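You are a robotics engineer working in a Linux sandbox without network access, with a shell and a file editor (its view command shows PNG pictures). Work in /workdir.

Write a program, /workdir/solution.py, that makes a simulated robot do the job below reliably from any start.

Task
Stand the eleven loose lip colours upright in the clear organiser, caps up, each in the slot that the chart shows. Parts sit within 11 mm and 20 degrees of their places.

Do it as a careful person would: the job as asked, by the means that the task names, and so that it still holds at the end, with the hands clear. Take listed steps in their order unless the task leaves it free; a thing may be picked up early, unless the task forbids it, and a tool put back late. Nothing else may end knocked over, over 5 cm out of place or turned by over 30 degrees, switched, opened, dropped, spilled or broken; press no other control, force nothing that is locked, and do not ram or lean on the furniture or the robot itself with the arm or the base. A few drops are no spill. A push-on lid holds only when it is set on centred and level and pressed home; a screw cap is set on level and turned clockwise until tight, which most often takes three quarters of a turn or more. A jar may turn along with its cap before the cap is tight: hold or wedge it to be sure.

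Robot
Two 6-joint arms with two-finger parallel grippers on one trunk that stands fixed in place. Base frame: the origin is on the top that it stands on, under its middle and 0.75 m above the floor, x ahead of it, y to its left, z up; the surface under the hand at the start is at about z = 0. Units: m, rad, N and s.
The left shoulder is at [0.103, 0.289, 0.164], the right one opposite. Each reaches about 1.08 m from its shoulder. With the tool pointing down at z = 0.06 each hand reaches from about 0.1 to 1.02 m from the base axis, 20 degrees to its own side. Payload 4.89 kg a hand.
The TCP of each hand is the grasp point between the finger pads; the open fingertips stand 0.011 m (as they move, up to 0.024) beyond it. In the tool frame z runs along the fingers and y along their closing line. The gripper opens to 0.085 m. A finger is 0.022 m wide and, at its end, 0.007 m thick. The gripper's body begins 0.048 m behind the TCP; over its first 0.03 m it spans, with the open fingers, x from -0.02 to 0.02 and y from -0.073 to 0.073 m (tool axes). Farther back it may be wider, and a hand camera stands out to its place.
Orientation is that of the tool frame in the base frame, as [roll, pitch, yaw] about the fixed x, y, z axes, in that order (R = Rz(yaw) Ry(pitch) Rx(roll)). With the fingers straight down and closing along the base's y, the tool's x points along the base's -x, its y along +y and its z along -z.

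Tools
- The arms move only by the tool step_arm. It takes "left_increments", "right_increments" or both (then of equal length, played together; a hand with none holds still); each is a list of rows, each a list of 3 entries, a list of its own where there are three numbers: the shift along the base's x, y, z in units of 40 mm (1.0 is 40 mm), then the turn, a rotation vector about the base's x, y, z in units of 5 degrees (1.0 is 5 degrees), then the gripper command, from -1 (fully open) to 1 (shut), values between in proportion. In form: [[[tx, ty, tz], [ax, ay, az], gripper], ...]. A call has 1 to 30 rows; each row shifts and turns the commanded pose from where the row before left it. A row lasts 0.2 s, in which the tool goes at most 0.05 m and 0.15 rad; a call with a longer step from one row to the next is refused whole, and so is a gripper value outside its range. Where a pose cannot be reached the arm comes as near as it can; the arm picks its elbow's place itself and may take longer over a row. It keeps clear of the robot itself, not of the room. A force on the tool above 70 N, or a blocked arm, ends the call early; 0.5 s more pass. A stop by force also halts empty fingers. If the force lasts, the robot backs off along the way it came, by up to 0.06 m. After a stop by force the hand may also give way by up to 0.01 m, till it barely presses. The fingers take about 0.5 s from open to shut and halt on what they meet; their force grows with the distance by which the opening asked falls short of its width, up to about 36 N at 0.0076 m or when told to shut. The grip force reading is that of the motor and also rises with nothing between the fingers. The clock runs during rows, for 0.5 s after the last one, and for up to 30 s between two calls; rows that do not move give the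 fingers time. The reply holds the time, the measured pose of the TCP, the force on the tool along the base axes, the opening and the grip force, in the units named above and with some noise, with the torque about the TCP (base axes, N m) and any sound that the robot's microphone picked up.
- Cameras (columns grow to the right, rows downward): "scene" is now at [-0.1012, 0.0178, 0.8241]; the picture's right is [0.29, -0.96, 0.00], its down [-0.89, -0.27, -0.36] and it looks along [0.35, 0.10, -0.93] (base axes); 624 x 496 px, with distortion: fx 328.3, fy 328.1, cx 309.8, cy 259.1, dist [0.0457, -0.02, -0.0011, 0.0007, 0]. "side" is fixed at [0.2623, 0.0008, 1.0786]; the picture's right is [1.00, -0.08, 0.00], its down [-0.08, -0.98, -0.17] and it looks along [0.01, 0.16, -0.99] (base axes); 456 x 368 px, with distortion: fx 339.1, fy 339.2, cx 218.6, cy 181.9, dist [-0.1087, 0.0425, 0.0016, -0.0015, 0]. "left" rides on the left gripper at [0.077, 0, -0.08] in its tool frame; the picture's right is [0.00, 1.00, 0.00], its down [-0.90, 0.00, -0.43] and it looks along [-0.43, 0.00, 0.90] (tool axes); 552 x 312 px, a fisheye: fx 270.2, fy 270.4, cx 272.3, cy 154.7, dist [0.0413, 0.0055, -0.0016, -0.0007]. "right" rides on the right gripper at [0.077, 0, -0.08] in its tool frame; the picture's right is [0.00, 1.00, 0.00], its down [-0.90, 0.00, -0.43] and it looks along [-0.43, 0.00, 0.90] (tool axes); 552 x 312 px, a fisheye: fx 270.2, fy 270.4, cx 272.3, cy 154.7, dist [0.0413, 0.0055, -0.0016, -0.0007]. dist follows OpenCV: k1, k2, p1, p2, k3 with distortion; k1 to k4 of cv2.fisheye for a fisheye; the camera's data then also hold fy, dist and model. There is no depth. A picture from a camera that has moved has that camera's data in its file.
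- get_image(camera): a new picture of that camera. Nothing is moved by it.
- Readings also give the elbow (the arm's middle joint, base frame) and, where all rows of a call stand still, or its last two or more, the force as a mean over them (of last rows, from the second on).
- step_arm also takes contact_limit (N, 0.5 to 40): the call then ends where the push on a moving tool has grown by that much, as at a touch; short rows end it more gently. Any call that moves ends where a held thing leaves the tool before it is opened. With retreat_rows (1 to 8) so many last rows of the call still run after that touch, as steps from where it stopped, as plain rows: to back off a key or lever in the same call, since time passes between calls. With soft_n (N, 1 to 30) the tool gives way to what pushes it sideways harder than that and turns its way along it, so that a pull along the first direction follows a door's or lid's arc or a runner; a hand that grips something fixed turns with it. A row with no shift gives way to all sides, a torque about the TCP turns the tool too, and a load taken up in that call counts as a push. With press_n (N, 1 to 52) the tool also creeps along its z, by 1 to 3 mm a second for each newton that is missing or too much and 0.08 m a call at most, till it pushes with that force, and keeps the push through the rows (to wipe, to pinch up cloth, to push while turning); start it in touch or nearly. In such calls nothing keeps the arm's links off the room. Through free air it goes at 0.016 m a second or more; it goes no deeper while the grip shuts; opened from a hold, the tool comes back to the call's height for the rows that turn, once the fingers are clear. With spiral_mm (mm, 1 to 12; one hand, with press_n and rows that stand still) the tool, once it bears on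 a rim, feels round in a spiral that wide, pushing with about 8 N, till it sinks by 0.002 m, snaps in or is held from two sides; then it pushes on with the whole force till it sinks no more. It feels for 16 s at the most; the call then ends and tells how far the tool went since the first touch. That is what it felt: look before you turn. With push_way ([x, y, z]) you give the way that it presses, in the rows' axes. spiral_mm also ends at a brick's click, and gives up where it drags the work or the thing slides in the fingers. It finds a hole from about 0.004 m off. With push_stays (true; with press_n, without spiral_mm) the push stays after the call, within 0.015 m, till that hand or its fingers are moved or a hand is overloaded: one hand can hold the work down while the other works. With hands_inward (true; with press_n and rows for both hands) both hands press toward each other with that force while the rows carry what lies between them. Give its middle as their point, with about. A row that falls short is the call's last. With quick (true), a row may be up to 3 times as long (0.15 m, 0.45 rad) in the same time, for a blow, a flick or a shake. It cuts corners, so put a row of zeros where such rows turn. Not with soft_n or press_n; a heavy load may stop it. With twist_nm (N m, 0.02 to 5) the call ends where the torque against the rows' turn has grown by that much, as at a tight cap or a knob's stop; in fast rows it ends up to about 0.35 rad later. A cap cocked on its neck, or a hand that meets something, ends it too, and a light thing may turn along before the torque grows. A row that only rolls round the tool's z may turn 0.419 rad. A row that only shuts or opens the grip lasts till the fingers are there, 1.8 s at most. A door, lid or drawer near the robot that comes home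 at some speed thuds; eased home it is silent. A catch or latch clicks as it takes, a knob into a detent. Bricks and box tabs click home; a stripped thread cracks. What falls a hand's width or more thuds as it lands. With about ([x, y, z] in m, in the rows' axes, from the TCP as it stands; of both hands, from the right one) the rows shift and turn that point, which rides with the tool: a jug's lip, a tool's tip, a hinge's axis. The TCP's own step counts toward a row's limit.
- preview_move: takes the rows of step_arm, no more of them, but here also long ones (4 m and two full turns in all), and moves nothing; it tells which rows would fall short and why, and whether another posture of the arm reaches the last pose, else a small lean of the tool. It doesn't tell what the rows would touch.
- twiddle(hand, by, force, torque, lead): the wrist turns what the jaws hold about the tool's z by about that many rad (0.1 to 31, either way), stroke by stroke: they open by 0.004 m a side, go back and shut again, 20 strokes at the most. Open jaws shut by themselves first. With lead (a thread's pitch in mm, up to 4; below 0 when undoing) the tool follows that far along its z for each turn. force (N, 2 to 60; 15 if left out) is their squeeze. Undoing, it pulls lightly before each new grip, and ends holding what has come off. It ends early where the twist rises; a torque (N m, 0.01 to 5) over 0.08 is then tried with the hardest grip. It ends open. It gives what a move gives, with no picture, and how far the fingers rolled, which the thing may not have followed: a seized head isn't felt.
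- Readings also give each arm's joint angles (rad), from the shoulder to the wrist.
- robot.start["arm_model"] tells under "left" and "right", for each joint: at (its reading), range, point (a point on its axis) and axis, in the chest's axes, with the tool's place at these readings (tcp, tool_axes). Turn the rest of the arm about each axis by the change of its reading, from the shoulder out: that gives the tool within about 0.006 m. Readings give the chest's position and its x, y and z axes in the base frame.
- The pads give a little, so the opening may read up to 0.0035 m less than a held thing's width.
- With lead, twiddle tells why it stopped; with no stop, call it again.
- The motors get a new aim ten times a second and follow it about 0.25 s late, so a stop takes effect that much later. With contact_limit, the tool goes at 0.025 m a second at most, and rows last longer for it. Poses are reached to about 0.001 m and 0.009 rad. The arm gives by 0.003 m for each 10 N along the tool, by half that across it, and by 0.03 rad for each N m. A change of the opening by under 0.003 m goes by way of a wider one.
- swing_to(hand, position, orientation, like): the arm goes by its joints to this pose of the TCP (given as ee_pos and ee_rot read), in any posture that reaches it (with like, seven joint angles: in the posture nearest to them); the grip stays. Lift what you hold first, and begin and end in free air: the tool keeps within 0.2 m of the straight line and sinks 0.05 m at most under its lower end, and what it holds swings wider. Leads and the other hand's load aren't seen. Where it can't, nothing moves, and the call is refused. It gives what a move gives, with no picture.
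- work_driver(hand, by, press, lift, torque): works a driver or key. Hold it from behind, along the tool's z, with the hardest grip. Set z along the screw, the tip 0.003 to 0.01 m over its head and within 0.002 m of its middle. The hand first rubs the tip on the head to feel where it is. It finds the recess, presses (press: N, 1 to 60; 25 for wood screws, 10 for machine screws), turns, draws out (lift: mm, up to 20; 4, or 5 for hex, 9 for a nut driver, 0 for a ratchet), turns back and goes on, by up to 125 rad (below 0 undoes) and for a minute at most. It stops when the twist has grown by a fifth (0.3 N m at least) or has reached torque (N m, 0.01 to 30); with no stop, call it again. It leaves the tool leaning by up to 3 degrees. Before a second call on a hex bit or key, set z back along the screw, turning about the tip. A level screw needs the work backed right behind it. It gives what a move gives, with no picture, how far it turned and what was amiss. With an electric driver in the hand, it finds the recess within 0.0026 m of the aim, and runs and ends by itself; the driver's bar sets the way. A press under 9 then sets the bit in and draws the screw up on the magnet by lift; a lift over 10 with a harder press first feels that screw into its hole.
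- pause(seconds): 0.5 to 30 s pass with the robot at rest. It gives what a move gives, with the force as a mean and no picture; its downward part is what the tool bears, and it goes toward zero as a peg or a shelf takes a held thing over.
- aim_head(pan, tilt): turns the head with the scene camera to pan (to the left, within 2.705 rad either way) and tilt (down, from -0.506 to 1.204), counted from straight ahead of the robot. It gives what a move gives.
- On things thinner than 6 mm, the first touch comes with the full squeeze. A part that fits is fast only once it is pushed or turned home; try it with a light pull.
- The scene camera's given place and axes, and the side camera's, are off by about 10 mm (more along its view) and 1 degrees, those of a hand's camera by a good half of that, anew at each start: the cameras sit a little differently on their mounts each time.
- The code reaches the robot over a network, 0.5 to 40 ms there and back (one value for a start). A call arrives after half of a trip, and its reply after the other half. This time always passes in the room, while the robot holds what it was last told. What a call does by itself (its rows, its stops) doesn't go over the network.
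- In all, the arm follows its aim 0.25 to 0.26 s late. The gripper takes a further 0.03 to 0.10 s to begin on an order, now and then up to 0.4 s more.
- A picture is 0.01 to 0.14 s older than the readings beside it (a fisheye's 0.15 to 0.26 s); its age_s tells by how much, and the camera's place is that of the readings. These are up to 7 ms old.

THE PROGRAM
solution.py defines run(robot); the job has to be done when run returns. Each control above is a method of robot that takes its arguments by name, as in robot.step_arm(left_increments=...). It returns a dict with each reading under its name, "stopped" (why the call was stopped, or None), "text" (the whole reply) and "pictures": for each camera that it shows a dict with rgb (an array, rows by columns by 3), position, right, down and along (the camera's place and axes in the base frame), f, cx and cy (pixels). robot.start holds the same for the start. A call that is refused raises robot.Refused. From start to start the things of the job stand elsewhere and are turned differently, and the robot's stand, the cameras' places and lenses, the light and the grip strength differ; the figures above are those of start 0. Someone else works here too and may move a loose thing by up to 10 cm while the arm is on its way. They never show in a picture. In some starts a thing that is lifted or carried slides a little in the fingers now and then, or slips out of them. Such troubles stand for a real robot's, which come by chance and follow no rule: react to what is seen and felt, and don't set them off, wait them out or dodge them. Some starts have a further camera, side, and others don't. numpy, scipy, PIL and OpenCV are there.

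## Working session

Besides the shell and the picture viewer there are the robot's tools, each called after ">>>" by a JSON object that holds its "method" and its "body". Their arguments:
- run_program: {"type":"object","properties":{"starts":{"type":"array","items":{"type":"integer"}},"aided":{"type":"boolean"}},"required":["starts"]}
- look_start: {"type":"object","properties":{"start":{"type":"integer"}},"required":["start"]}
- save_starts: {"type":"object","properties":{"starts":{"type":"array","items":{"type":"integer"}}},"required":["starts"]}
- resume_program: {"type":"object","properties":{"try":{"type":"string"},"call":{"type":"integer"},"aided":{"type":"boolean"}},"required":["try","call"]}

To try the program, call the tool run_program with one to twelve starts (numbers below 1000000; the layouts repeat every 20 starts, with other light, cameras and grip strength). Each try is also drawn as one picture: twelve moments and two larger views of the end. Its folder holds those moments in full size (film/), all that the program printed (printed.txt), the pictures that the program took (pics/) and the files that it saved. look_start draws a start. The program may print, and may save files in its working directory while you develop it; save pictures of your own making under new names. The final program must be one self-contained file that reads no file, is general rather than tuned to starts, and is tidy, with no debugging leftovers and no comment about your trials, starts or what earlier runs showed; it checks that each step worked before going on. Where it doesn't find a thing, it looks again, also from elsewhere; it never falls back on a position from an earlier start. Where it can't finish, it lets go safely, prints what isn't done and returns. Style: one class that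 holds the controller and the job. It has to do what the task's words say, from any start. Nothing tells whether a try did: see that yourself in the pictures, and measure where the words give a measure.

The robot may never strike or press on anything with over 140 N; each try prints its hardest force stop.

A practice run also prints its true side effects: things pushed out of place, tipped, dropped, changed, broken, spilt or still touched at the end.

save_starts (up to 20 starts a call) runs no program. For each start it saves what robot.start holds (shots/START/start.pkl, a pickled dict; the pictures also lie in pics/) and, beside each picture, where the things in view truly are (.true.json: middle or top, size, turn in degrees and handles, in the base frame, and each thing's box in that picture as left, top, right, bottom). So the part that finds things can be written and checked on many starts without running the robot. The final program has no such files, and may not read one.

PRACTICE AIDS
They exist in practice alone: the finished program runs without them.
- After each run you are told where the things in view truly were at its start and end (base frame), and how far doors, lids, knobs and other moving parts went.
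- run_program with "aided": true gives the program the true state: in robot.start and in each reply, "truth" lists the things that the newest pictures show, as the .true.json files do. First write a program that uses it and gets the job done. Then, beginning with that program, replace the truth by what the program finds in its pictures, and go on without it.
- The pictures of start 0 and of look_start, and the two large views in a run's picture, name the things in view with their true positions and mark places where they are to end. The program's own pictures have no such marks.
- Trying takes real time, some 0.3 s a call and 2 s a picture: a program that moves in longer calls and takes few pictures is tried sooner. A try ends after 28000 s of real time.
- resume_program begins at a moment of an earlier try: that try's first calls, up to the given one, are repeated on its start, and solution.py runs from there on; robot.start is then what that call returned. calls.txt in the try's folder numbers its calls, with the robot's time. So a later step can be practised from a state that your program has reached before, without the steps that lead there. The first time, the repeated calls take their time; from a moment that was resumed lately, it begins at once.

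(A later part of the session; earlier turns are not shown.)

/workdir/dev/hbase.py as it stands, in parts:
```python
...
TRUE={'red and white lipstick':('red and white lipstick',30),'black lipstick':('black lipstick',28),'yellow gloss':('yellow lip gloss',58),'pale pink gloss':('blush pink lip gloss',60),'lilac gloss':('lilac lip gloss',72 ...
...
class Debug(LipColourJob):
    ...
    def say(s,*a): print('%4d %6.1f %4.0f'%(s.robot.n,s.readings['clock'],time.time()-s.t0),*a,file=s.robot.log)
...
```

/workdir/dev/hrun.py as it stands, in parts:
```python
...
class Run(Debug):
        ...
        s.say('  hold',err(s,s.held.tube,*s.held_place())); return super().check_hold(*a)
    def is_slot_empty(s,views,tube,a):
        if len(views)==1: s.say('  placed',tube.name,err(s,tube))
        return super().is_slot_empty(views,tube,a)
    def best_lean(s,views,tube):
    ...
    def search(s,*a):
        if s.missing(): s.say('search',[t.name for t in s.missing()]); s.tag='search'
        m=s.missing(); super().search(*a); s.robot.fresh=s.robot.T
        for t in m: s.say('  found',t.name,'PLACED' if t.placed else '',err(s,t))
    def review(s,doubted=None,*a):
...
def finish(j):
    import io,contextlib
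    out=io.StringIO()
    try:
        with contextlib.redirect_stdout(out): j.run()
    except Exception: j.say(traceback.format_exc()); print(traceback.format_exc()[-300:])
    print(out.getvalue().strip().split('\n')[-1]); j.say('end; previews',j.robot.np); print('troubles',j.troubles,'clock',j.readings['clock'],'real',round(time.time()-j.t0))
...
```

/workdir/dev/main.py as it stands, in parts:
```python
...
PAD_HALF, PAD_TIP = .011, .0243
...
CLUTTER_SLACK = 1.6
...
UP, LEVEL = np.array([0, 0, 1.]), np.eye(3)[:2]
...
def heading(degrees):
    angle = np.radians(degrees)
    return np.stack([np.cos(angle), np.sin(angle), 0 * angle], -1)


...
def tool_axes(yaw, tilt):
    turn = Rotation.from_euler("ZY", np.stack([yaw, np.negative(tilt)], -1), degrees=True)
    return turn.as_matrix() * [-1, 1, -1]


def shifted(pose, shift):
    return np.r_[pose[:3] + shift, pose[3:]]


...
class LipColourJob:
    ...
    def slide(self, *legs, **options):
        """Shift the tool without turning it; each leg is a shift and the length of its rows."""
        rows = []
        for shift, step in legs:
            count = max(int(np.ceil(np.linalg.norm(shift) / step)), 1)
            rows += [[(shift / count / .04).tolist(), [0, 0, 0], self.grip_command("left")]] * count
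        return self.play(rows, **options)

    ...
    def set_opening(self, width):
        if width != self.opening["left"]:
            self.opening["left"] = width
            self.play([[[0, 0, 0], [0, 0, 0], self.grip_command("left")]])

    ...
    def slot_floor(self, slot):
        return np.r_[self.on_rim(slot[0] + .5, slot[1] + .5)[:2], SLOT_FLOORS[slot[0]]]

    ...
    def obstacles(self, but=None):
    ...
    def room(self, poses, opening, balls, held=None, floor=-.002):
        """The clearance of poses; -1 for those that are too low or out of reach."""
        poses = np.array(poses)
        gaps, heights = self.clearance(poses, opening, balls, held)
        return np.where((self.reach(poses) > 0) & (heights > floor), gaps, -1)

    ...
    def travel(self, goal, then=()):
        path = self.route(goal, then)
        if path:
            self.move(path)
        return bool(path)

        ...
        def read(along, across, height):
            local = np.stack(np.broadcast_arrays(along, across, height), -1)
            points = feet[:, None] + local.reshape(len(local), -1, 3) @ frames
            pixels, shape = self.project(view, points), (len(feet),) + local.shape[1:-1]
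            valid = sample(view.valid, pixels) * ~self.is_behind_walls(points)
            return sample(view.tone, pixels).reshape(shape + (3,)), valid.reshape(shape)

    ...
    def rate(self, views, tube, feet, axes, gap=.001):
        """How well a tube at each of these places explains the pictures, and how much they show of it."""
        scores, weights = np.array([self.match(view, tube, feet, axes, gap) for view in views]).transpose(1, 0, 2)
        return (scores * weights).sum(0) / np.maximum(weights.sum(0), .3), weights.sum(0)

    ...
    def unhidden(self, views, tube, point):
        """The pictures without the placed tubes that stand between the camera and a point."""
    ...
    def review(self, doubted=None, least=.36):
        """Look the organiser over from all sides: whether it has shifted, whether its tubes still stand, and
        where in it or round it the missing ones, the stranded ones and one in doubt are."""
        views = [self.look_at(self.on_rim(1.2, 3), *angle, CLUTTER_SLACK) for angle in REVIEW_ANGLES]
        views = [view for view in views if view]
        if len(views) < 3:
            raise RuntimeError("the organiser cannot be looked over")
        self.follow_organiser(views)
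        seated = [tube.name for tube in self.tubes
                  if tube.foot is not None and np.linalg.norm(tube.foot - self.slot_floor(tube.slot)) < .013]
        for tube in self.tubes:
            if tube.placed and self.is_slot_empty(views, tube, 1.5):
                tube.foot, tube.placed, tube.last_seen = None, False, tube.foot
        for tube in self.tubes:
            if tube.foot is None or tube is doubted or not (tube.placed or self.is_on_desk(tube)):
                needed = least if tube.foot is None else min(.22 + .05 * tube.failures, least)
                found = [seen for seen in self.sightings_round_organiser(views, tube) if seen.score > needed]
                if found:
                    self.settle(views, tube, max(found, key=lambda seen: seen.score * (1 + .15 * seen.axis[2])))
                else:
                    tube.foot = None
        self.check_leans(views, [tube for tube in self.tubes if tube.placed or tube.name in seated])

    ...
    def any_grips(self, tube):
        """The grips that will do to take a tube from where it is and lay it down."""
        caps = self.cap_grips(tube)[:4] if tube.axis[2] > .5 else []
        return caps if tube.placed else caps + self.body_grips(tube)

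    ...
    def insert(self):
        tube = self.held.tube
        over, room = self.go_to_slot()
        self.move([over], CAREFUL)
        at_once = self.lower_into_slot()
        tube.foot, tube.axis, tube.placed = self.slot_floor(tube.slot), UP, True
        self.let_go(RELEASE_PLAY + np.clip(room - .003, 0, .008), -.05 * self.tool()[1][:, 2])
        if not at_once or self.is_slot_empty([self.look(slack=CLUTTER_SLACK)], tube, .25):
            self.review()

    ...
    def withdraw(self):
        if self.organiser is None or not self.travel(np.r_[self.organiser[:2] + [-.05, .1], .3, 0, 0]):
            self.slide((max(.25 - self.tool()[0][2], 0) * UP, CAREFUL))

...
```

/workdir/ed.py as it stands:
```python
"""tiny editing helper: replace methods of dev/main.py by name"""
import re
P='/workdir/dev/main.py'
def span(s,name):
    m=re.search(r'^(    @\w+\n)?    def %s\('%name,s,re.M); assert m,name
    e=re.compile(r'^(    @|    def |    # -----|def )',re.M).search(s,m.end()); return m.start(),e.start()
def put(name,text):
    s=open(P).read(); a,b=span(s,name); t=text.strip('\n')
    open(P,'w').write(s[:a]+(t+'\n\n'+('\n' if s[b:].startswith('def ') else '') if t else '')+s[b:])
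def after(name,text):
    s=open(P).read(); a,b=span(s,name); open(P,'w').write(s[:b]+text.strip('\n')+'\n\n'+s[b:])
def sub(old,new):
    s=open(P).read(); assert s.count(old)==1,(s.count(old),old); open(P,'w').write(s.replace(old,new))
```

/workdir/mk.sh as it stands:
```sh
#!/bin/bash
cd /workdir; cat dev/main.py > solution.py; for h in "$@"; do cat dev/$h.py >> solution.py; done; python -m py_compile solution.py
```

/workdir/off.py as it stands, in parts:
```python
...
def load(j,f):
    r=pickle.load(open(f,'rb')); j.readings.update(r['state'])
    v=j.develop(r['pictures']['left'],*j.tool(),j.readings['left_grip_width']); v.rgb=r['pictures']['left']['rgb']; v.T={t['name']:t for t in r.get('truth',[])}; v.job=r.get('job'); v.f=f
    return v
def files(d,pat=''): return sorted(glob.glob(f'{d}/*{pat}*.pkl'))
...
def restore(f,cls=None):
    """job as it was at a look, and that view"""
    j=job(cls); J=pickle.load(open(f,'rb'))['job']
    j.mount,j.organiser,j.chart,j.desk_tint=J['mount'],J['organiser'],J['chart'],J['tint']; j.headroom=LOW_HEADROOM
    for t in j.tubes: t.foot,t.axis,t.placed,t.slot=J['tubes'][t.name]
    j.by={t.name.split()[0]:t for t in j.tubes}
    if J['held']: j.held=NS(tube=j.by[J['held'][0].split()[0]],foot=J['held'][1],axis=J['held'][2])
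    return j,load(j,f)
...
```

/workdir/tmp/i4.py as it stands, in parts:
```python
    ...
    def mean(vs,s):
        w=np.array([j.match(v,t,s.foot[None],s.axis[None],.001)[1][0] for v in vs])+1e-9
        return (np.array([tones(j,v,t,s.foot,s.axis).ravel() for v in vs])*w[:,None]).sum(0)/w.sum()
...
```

```bash
cd /workdir && cat > tmp/m14.py <<'EOF'
from off import *
part=int(sys.argv[1]); R=[]
G=np.array(list(product(np.arange(-4,5)*.001,repeat=2)))@LEVEL
for d in sorted(glob.glob('runs/02[2-9]_*')+glob.glob('runs/03[0-9]_*'))[part::2]:
    tags=sorted({f.split('/')[-1].split('_')[1] for f in files(d,'_rev')})
    for tag in tags:
        fs=files(d,'_'+tag+'_')
        try: j,_=restore(fs[0]); vs=[load(j,f) for f in fs]
        except Exception as e: continue
        if len(vs)<3: continue
        T={}
        for v in vs: v.slack=CLUTTER_SLACK; T.update(v.T)
        for t in j.tubes:
            x=T.get(TRUE[t.name][0]); fl=j.slot_floor(t.slot)
            if x is None and t.placed: continue
            dist=9 if x is None else np.linalg.norm((x['centre']-fl)[:2])
            kind='in' if dist<.007 and x['tilt']<8 else 'lean' if dist<.025 and x['tilt']<45 else 'out'
            u=j.unhidden(vs,t,fl); s,sh=j.rate(u,t,fl+G,0*G+UP); k=s.argmax()
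            R.append((d,tag,t.name[:5],kind,s[k],sh[k],t.placed,sum(o.placed for o in j.tubes)))
pickle.dump(R,open('tmp/m14_%d.pk'%part,'wb'))
EOF
python tmp/m14.py 0 & python tmp/m14.py 1; wait; cat > tmp/m15.py <<'EOF'
import pickle
R=sum((pickle.load(open('tmp/m14_%d.pk'%k,'rb')) for k in (0,1)),[])
for n in sorted({r[2] for r in R}):
    for kind,sg in (('in',1),('lean',-1),('out',-1)):
        v=sorted((r for r in R if r[2]==n and r[3]==kind),key=lambda r:sg*r[4])
        if v: print(n,kind,len(v),'median %.2f'%v[len(v)//2][4],*['%.2f/%.1f'%r[4:6] for r in v[:9]])
EOF
python tmp/m15.py
```

```text
black in 370 median 0.65 0.38/3.8 0.38/3.9 0.38/3.7 0.38/3.8 0.39/3.9 0.43/3.3 0.44/3.3 0.45/3.8 0.46/3.8
black out 104 median 0.07 0.49/2.1 0.46/2.1 0.45/2.4 0.44/3.0 0.44/3.0 0.44/2.5 0.44/1.5 0.43/2.7 0.43/2.5
cherr in 197 median 0.43 0.37/4.8 0.37/4.9 0.38/4.7 0.38/4.8 0.38/4.9 0.38/4.6 0.38/4.6 0.38/5.0 0.38/4.3
cherr lean 45 median 0.15 0.21/5.2 0.20/4.2 0.20/4.5 0.20/5.1 0.20/5.1 0.20/5.2 0.20/4.9 0.19/5.1 0.19/5.1
cherr out 232 median 0.09 0.16/5.0 0.16/4.5 0.16/4.5 0.16/4.9 0.16/4.5 0.16/4.5 0.16/5.0 0.16/4.6 0.16/4.9
coral in 244 median 0.25 0.17/1.9 0.18/1.8 0.19/2.2 0.19/0.8 0.19/0.9 0.19/0.7 0.19/2.3 0.20/2.2 0.20/0.9
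coral lean 46 median 0.16 0.33/1.9 0.32/1.6 0.32/1.9 0.32/1.9 0.31/2.1 0.31/1.6 0.22/2.0 0.21/2.1 0.21/2.0
coral out 184 median 0.09 0.12/2.7 0.12/2.6 0.12/2.7 0.12/3.0 0.12/2.3 0.12/2.6 0.12/2.6 0.12/2.8 0.12/2.6
grey  in 229 median 0.41 0.20/1.9 0.25/0.9 0.27/0.7 0.29/0.9 0.29/2.2 0.30/0.5 0.30/0.9 0.30/0.5 0.30/0.4
grey  lean 48 median 0.35 0.45/0.4 0.44/0.4 0.42/0.3 0.41/0.3 0.41/0.3 0.40/0.3 0.39/0.3 0.39/0.4 0.38/0.4
grey  out 197 median 0.13 0.18/0.8 0.17/0.9 0.17/2.2 0.17/1.8 0.17/2.0 0.17/2.0 0.16/2.1 0.16/1.8 0.16/1.9
lilac in 153 median 0.46 0.28/0.5 0.29/0.3 0.30/0.3 0.30/0.3 0.30/0.3 0.31/0.3 0.33/0.3 0.34/0.3 0.34/0.4
lilac out 321 median 0.08 0.19/0.3 0.19/0.3 0.15/0.6 0.15/0.3 0.14/0.9 0.14/0.4 0.14/0.3 0.14/1.0 0.14/0.3
mauve in 338 median 0.34 0.07/1.6 0.14/0.9 0.14/0.8 0.14/0.8 0.14/0.8 0.14/0.9 0.15/0.9 0.15/0.8 0.15/0.9
mauve lean 52 median 0.15 0.32/2.4 0.32/2.4 0.32/3.3 0.31/2.4 0.31/2.5 0.31/2.4 0.30/3.3 0.29/3.4 0.29/1.7
mauve out 84 median 0.12 0.16/2.3 0.15/3.1 0.14/2.6 0.14/2.5 0.14/1.9 0.14/3.4 0.14/3.1 0.14/2.5 0.14/2.9
nude  in 140 median 0.49 0.39/1.7 0.39/2.2 0.40/1.6 0.40/2.1 0.40/1.8 0.40/1.7 0.41/1.5 0.41/2.2 0.41/1.4
nude  lean 44 median 0.11 0.15/1.3 0.15/1.3 0.15/2.0 0.14/1.3 0.14/1.3 0.14/2.3 0.14/1.4 0.13/1.3 0.11/2.1
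nude  out 290 median 0.07 0.10/1.9 0.10/1.9 0.10/1.7 0.10/2.8 0.10/3.0 0.10/2.9 0.10/2.8 0.10/2.8 0.09/1.5
pale  in 201 median 0.42 0.29/3.6 0.30/3.8 0.31/3.8 0.31/3.8 0.31/4.1 0.32/4.5 0.32/3.4 0.32/3.4 0.32/4.5
pale  lean 90 median 0.24 0.39/2.8 0.38/2.7 0.37/2.9 0.37/2.4 0.36/2.5 0.36/2.6 0.34/3.7 0.34/3.7 0.33/3.7
pale  out 183 median 0.17 0.36/2.5 0.35/2.9 0.35/3.4 0.35/3.8 0.35/3.1 0.35/3.8 0.34/3.1 0.34/2.7 0.34/3.5
red a in 389 median 0.40 0.29/2.7 0.30/3.5 0.31/3.0 0.31/3.8 0.31/3.0 0.32/3.0 0.32/2.9 0.32/2.8 0.33/3.2
red a out 85 median 0.12 0.16/3.3 0.16/2.4 0.16/3.1 0.16/3.2 0.16/2.4 0.16/3.6 0.15/2.4 0.15/3.2 0.15/2.4
rose  in 301 median 0.37 0.13/1.0 0.15/1.9 0.15/1.4 0.15/1.4 0.15/1.3 0.15/1.4 0.16/1.4 0.16/1.5 0.16/1.6
rose  lean 109 median 0.19 0.41/1.7 0.41/1.7 0.41/1.6 0.41/1.5 0.41/1.5 0.41/1.8 0.37/1.7 0.37/2.3 0.36/1.1
rose  out 64 median 0.09 0.10/3.1 0.10/1.6 0.10/2.4 0.10/1.9 0.09/3.2 0.09/2.4 0.09/2.8 0.09/2.0 0.09/2.2
yello in 264 median 0.49 0.27/3.6 0.27/4.6 0.27/3.6 0.27/3.6 0.27/4.2 0.28/4.5 0.28/4.7 0.28/4.7 0.28/4.5
yello lean 38 median 0.30 0.56/2.9 0.54/2.7 0.54/3.9 0.53/3.0 0.53/3.9 0.53/3.5 0.53/3.9 0.53/3.9 0.52/3.6
yello out 172 median 0.03 0.25/3.7 0.11/5.5 0.10/4.2 0.04/4.9 0.04/5.2 0.04/4.2 0.04/4.9 0.04/3.6 0.04/3.6
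```

```bash
cd /workdir && python - <<'EOF'
import pickle,collections
R=sum((pickle.load(open('tmp/m14_%d.pk'%k,'rb')) for k in (0,1)),[])
print(collections.Counter(r[0][5:] for r in R if r[2]=='black').most_common(12))
print(collections.Counter(r[0][5:] for r in R if r[2]=='yello' and r[3]=='lean'))
bad={r[:2] for r in R if r[2] in('yello',) and r[3]=='lean' or r[2]=='black' and r[3]=='out' and r[4]>.3}
print(collections.Counter(b[0] for b in bad))
R=[r for r in R if '036' not in r[0] and r[0] not in {b[0] for b in bad}]
for n in sorted({r[2] for r in R}):
    for kind,sg in (('in',1),('lean',-1),('out',-1)):
        v=sorted((r for r in R if r[2]==n and r[3]==kind),key=lambda r:sg*r[4])
        if v: print(n,kind,len(v),'median %.2f'%v[len(v)//2][4],*['%.2f/%.1f'%r[4:6] for r in v[:8]],v[0][0][5:])
EOF
```

```text
[('022_start13', 28), ('027_start44', 28), ('022_start10', 26), ('023_start19', 20), ('022_start18', 20), ('026_start36', 20), ('022_start14', 19), ('022_start12', 17), ('022_start17', 16), ('027_start46', 16), ('037_start154', 16), ('022_start0', 13)]
Counter({'022_start17': 9, '037_start58': 9, '026_start38': 8, '022_start14': 5, '037_start125': 4, '037_start47': 3})
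Counter({'runs/022_start14': 14, 'runs/022_start17': 9, 'runs/037_start58': 9, 'runs/026_start38': 8, 'runs/037_start125': 4, 'runs/037_start47': 3, 'runs/022_start15': 2})
black in 301 median 0.65 0.38/3.8 0.38/3.9 0.38/3.7 0.38/3.8 0.39/3.9 0.43/3.3 0.44/3.3 0.45/3.8 037_start122
black out 86 median 0.07 0.18/4.1 0.17/3.1 0.15/3.1 0.14/4.0 0.09/1.6 0.09/2.6 0.08/3.5 0.08/2.9 026_start37
cherr in 136 median 0.43 0.37/4.8 0.37/4.9 0.38/4.7 0.38/4.8 0.38/4.9 0.38/4.6 0.38/4.6 0.38/5.0 037_start154
cherr lean 45 median 0.15 0.21/5.2 0.20/4.2 0.20/4.5 0.20/5.1 0.20/5.1 0.20/5.2 0.20/4.9 0.19/5.1 023_start19
cherr out 206 median 0.09 0.16/5.0 0.16/4.5 0.16/4.5 0.16/4.9 0.16/4.5 0.16/4.5 0.16/5.0 0.16/4.6 022_start10
coral in 207 median 0.26 0.17/1.9 0.18/1.8 0.19/2.2 0.19/0.8 0.19/0.9 0.19/0.7 0.19/2.3 0.20/2.2 022_start13
coral lean 15 median 0.16 0.33/1.9 0.32/1.6 0.32/1.9 0.32/1.9 0.31/2.1 0.31/1.6 0.16/2.3 0.16/2.5 022_start0
coral out 165 median 0.09 0.12/2.7 0.12/2.6 0.12/2.7 0.12/3.0 0.12/2.3 0.12/2.6 0.12/2.6 0.12/2.8 023_start19
grey  in 184 median 0.41 0.20/1.9 0.25/0.9 0.27/0.7 0.29/0.9 0.29/2.2 0.30/0.5 0.30/0.9 0.30/0.9 026_start36
grey  lean 28 median 0.27 0.45/0.4 0.44/0.4 0.38/0.4 0.36/0.3 0.36/0.3 0.35/0.4 0.35/0.4 0.28/2.2 037_start154
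grey  out 175 median 0.13 0.18/0.8 0.17/0.9 0.16/2.1 0.16/1.8 0.16/1.9 0.16/1.8 0.16/1.9 0.16/1.4 022_start13
lilac in 110 median 0.48 0.28/0.5 0.29/0.3 0.30/0.3 0.30/0.3 0.30/0.3 0.39/0.3 0.40/0.3 0.40/0.7 037_start149
lilac out 277 median 0.08 0.15/0.6 0.15/0.3 0.14/0.9 0.14/0.4 0.14/0.3 0.14/1.0 0.14/0.3 0.14/0.6 022_start12
mauve in 279 median 0.34 0.14/0.9 0.14/0.8 0.14/0.8 0.14/0.8 0.14/0.9 0.15/0.9 0.15/0.8 0.15/0.9 027_start44
mauve lean 37 median 0.15 0.32/2.4 0.32/2.4 0.32/3.3 0.31/2.4 0.31/2.5 0.31/2.4 0.30/3.3 0.29/3.4 022_start10
mauve out 71 median 0.12 0.16/2.3 0.14/2.6 0.14/2.5 0.14/1.9 0.14/3.4 0.14/3.1 0.14/2.5 0.14/2.9 027_start42
nude  in 110 median 0.48 0.39/1.7 0.39/2.2 0.40/1.6 0.40/2.1 0.40/1.8 0.40/1.7 0.41/1.5 0.41/2.2 037_start114
nude  lean 24 median 0.10 0.15/1.3 0.15/1.3 0.15/2.0 0.14/1.3 0.14/1.3 0.14/2.3 0.14/1.4 0.13/1.3 037_start154
nude  out 253 median 0.07 0.10/1.9 0.10/1.9 0.10/1.7 0.10/2.8 0.10/3.0 0.10/2.9 0.10/2.8 0.10/2.8 037_start122
pale  in 159 median 0.42 0.29/3.6 0.30/3.8 0.31/3.8 0.31/3.8 0.31/4.1 0.36/4.0 0.36/3.1 0.36/4.2 037_start154
pale  lean 66 median 0.27 0.39/2.8 0.38/2.7 0.37/2.9 0.37/2.4 0.36/2.5 0.36/2.6 0.34/3.7 0.34/3.7 023_start32
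pale  out 162 median 0.17 0.36/2.5 0.35/2.9 0.35/3.4 0.35/3.8 0.35/3.1 0.35/3.8 0.34/3.1 0.34/2.7 023_start33
red a in 304 median 0.39 0.29/2.7 0.30/3.5 0.31/3.0 0.31/3.8 0.31/3.0 0.32/3.0 0.32/2.9 0.32/2.8 023_start35
red a out 83 median 0.12 0.16/3.3 0.16/2.4 0.16/3.1 0.16/3.2 0.16/2.4 0.16/3.6 0.15/2.4 0.15/3.2 022_start13
rose  in 244 median 0.38 0.13/1.0 0.15/1.4 0.15/1.4 0.15/1.3 0.15/1.4 0.16/1.4 0.16/1.5 0.16/1.6 027_start44
rose  lean 84 median 0.18 0.41/1.7 0.41/1.7 0.41/1.6 0.41/1.5 0.41/1.8 0.37/1.7 0.37/2.3 0.36/1.1 022_start13
rose  out 59 median 0.09 0.10/3.1 0.10/1.6 0.10/2.4 0.10/1.9 0.09/3.2 0.09/2.4 0.09/2.2 0.09/1.9 027_start46
yello in 239 median 0.49 0.27/3.6 0.27/3.6 0.27/3.6 0.28/4.7 0.28/4.7 0.28/3.7 0.28/4.7 0.28/3.6 037_start114
yello out 148 median 0.03 0.11/5.5 0.10/4.2 0.04/4.9 0.04/5.2 0.04/4.2 0.04/3.6 0.04/4.0 0.04/3.1 022_start13
```

```bash
cd /workdir && cat > tmp/m16.py <<'EOF'
from ed import *
put('is_slot_empty','''
    def is_slot_empty(self, views, tube):
        """The more the pictures show of a tube's slot, the better the tube has to match there."""
        feet = tube.foot + np.array(list(product(np.arange(-4, 5) * .001, repeat=2))) @ LEVEL
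        scores, shown = self.rate(self.unhidden(views, tube, tube.foot), tube, feet, 0 * feet + UP)
        return shown.mean() > .25 and scores.max() < min(.1 + .03 * shown.mean(), .23)
''')
sub("self.is_slot_empty(views, tube, 1.5)","self.is_slot_empty(views, tube)")
sub("tube, .25):","tube):")
EOF
python tmp/m16.py; sed -i 's/def is_slot_empty(s,views,tube,a):/def is_slot_empty(s,views,tube):/; s/return super().is_slot_empty(views,tube,a)/r=super().is_slot_empty(views,tube); r and s.say("  EMPTY",tube.name); return r/' dev/hrun.py; cat dev/hlean.py; cat > tmp/m17.py <<'EOF'
from off import *
import collections
C=collections.Counter(); M={}
G=np.array(list(product(np.arange(-4,5)*.001,repeat=2)))@LEVEL
for d in sorted(glob.glob('runs/02[2-9]_*')+glob.glob('runs/03[0-57-9]_*')):
    if not os.path.exists(d+'/log.txt'): continue
    L=open(d+'/log.txt').read().split('\n')
    for a,b in zip(L,L[1:]):
        m=re.search(r'  placed (\w+) .* t(\d+) ',b)
        if m and ' look ' in a:
            f=glob.glob(d+'/%03d_*.pkl'%int(a.split()[4]))[0]; j,v=restore(f); v.slack=CLUTTER_SLACK; t=j.by[m[1]]
            s,sh=j.rate(j.unhidden([v],t,t.foot),t,t.foot+G,0*G+UP)
            if int(m[2])<8: M.setdefault(m[1],[]).append((s.max(),sh.mean()))
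            C[m[1],int(m[2])<8,bool(j.is_slot_empty([v],t))]+=1
print(sorted(C.items()))
for n,v in M.items(): print(n,*['%.2f/%.1f'%x for x in sorted(v)[:5]])
fs=files('runs/038_start152','rev01'); j,_=restore(fs[0]); vs=[load(j,f) for f in fs]
for v in vs: v.slack=CLUTTER_SLACK
it=iter(vs); j.look_at=lambda *a: next(it); j.review(); t=j.by['cherry']
print([o.name for o in j.tubes if not o.placed],t.foot,t.axis,len(j.any_grips(t)))
EOF
python tmp/m17.py
```

```text
import random,zlib
class Lean(Run):
    MOST=16
    def insert(s):
        if 'rose' in s.held.tube.name:
            s.look(); s.say('  gripped',err(s,s.held.tube,*s.held_place()))
        super().insert()
    def sync(s):
        for t in s.tubes:
            x=s.robot.T.get(TRUE[t.name][0])
            if t.placed and x and x['tilt']>8:
                p=s.slot_floor(t.slot)+.012*UP; t.axis=unit(unit((x['centre']-p)*[1,1,0])*np.tan(np.radians(x['tilt']))+UP); t.foot=p-.012*t.axis
    def unsync(s):
        for t in s.tubes:
            if t.placed: t.foot,t.axis=s.slot_floor(t.slot),UP
    def nudge(s):
        s.sync(); s.set_opening(0)
        for _ in range(12):
            t=s.rng.choice([t for t in s.tubes if t.placed and t.radius<.0092 and t.axis[2]>.999]); d=s.rng.choice([135,225,135,225,180,45,315])
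            way=heading(float(d)); top=np.r_[s.robot.T[TRUE[t.name][0]]['centre'][:2],t.foot[2]+t.length]; balls=s.obstacles(but=t)
            for tilt,yaw in product((45,30,15),(0,-30,30,-60,60)):
                start=np.r_[top-tool_axes(yaw,tilt)@[PAD_HALF,0,PAD_TIP],yaw,tilt]
                path=[shifted(start,x) for x in (.02*UP,0,.021*way,.021*way+.025*UP)]
                if s.room(path,0,balls).min()>.0005 and s.travel(path[0],then=path[1:]):
                    s.say('NUDGE',t.name,d); s.slide((-.014*UP,.005)); s.slide((-.01*UP,.0007),contact_limit=2)
                    s.slide((.021*way-.002*UP,.003),(.03*UP,.01)); s.withdraw(); s.set_opening(.022); return True
    def run(s):
        super().run(); s.say('NATURAL END',[t.name for t in s.tubes if not t.placed])
        s.rng=random.Random(zlib.crc32(s.robot.start["pictures"]["left"]["rgb"].tobytes()))
        for k in range(4):
            if time.time()-s.t0>3900 or not s.nudge(): break
            s.unsync(); s.attempt(s.review)
        for k in range(4):
            t=s.next_tube()
            if not t or time.time()-s.t0>4000: break
            t.stuck=not s.attempt(s.put_away,t); t.failures+=t.stuck; s.free_the_hand()
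        s.attempt(s.withdraw)
def run(robot): finish(Lean(robot))
[(('black', True, False), 34), (('cherry', True, False), 30), (('coral', True, False), 32), (('grey', True, False), 28), (('lilac', True, False), 31), (('mauve', True, False), 34), (('nude', True, False), 34), (('pale', True, False), 30), (('red', True, False), 38), (('rose', True, False), 35), (('yellow', True, False), 33)]
red 0.42/0.8 0.42/0.8 0.43/0.8 0.46/0.9 0.46/0.9
mauve 0.45/0.9 0.48/0.8 0.53/0.9 0.53/0.9 0.54/1.0
yellow 0.54/0.9 0.58/1.0 0.59/0.9 0.61/1.1 0.62/0.9
rose 0.39/0.7 0.39/0.9 0.41/0.8 0.42/0.7 0.42/0.8
grey 0.20/0.1 0.21/0.1 0.22/0.1 0.22/0.1 0.22/0.1
black 0.52/0.6 0.53/0.6 0.55/0.6 0.56/0.5 0.57/0.6
coral 0.16/0.1 0.17/0.1 0.19/0.2 0.20/0.2 0.20/0.2
cherry 0.56/1.1 0.56/1.0 0.58/1.0 0.60/1.1 0.60/1.0
nude 0.29/0.2 0.29/0.2 0.31/0.2 0.34/0.2 0.35/0.2
lilac 0.00/0.0 0.31/0.4 0.33/0.4 0.33/0.4 0.34/0.4
pale 0.32/0.8 0.34/0.8 0.35/0.9 0.35/0.9 0.36/0.9
['cherry gloss'] [ 0.27363688 -0.09731906  0.00737313] [ 0.6675798  -0.72165886  0.18315485] 9
```

```bash
cd /workdir && cat > dev/hpush.py <<'EOF'
import random,zlib
class Push(Run):
    MOST=14
    def nudge(s):
        s.set_opening(0); t=s.tubes[-1]; d=s.rng.choice([135,150,180,200]); way=heading(float(d))
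        top=np.r_[s.robot.T[TRUE[t.name][0]]['centre'][:2],t.foot[2]+t.length]; balls=s.obstacles(but=t)
        for tilt,yaw in product((45,30,15),(0,-30,30,-60,60)):
            start=np.r_[top-tool_axes(yaw,tilt)@[PAD_HALF,0,PAD_TIP],yaw,tilt]
            path=[shifted(start,x) for x in (.02*UP,0,.03*way,.03*way+.025*UP)]
            if s.room(path,0,balls).min()>.0005 and s.travel(path[0],then=path[1:]):
                s.say('NUDGE',t.name,d); s.slide((-.014*UP,.005)); s.slide((-.01*UP,.0007),contact_limit=2)
                s.slide((.03*way-.004*UP,s.rng.choice([.004,.015,.03])),(.03*UP,.02)); s.withdraw(); s.set_opening(.022); return True
    def run(s):
        super().run(); s.say('NATURAL END',[t.name for t in s.tubes if not t.placed],{t.name:s.robot.T[TRUE[t.name][0]]['tilt'] for t in s.tubes if s.robot.T[TRUE[t.name][0]]['tilt']>3})
        s.rng=random.Random(zlib.crc32(s.robot.start["pictures"]["left"]["rgb"].tobytes()))
        if s.nudge():
            s.clear_the_view=lambda:None; s.take_stock=lambda b:None
            super().run()
def run(robot): finish(Push(robot))
EOF
./mk.sh hbase hrun hpush; cp dev/main.py dev/v12c.py
```

```text
(no output)
```

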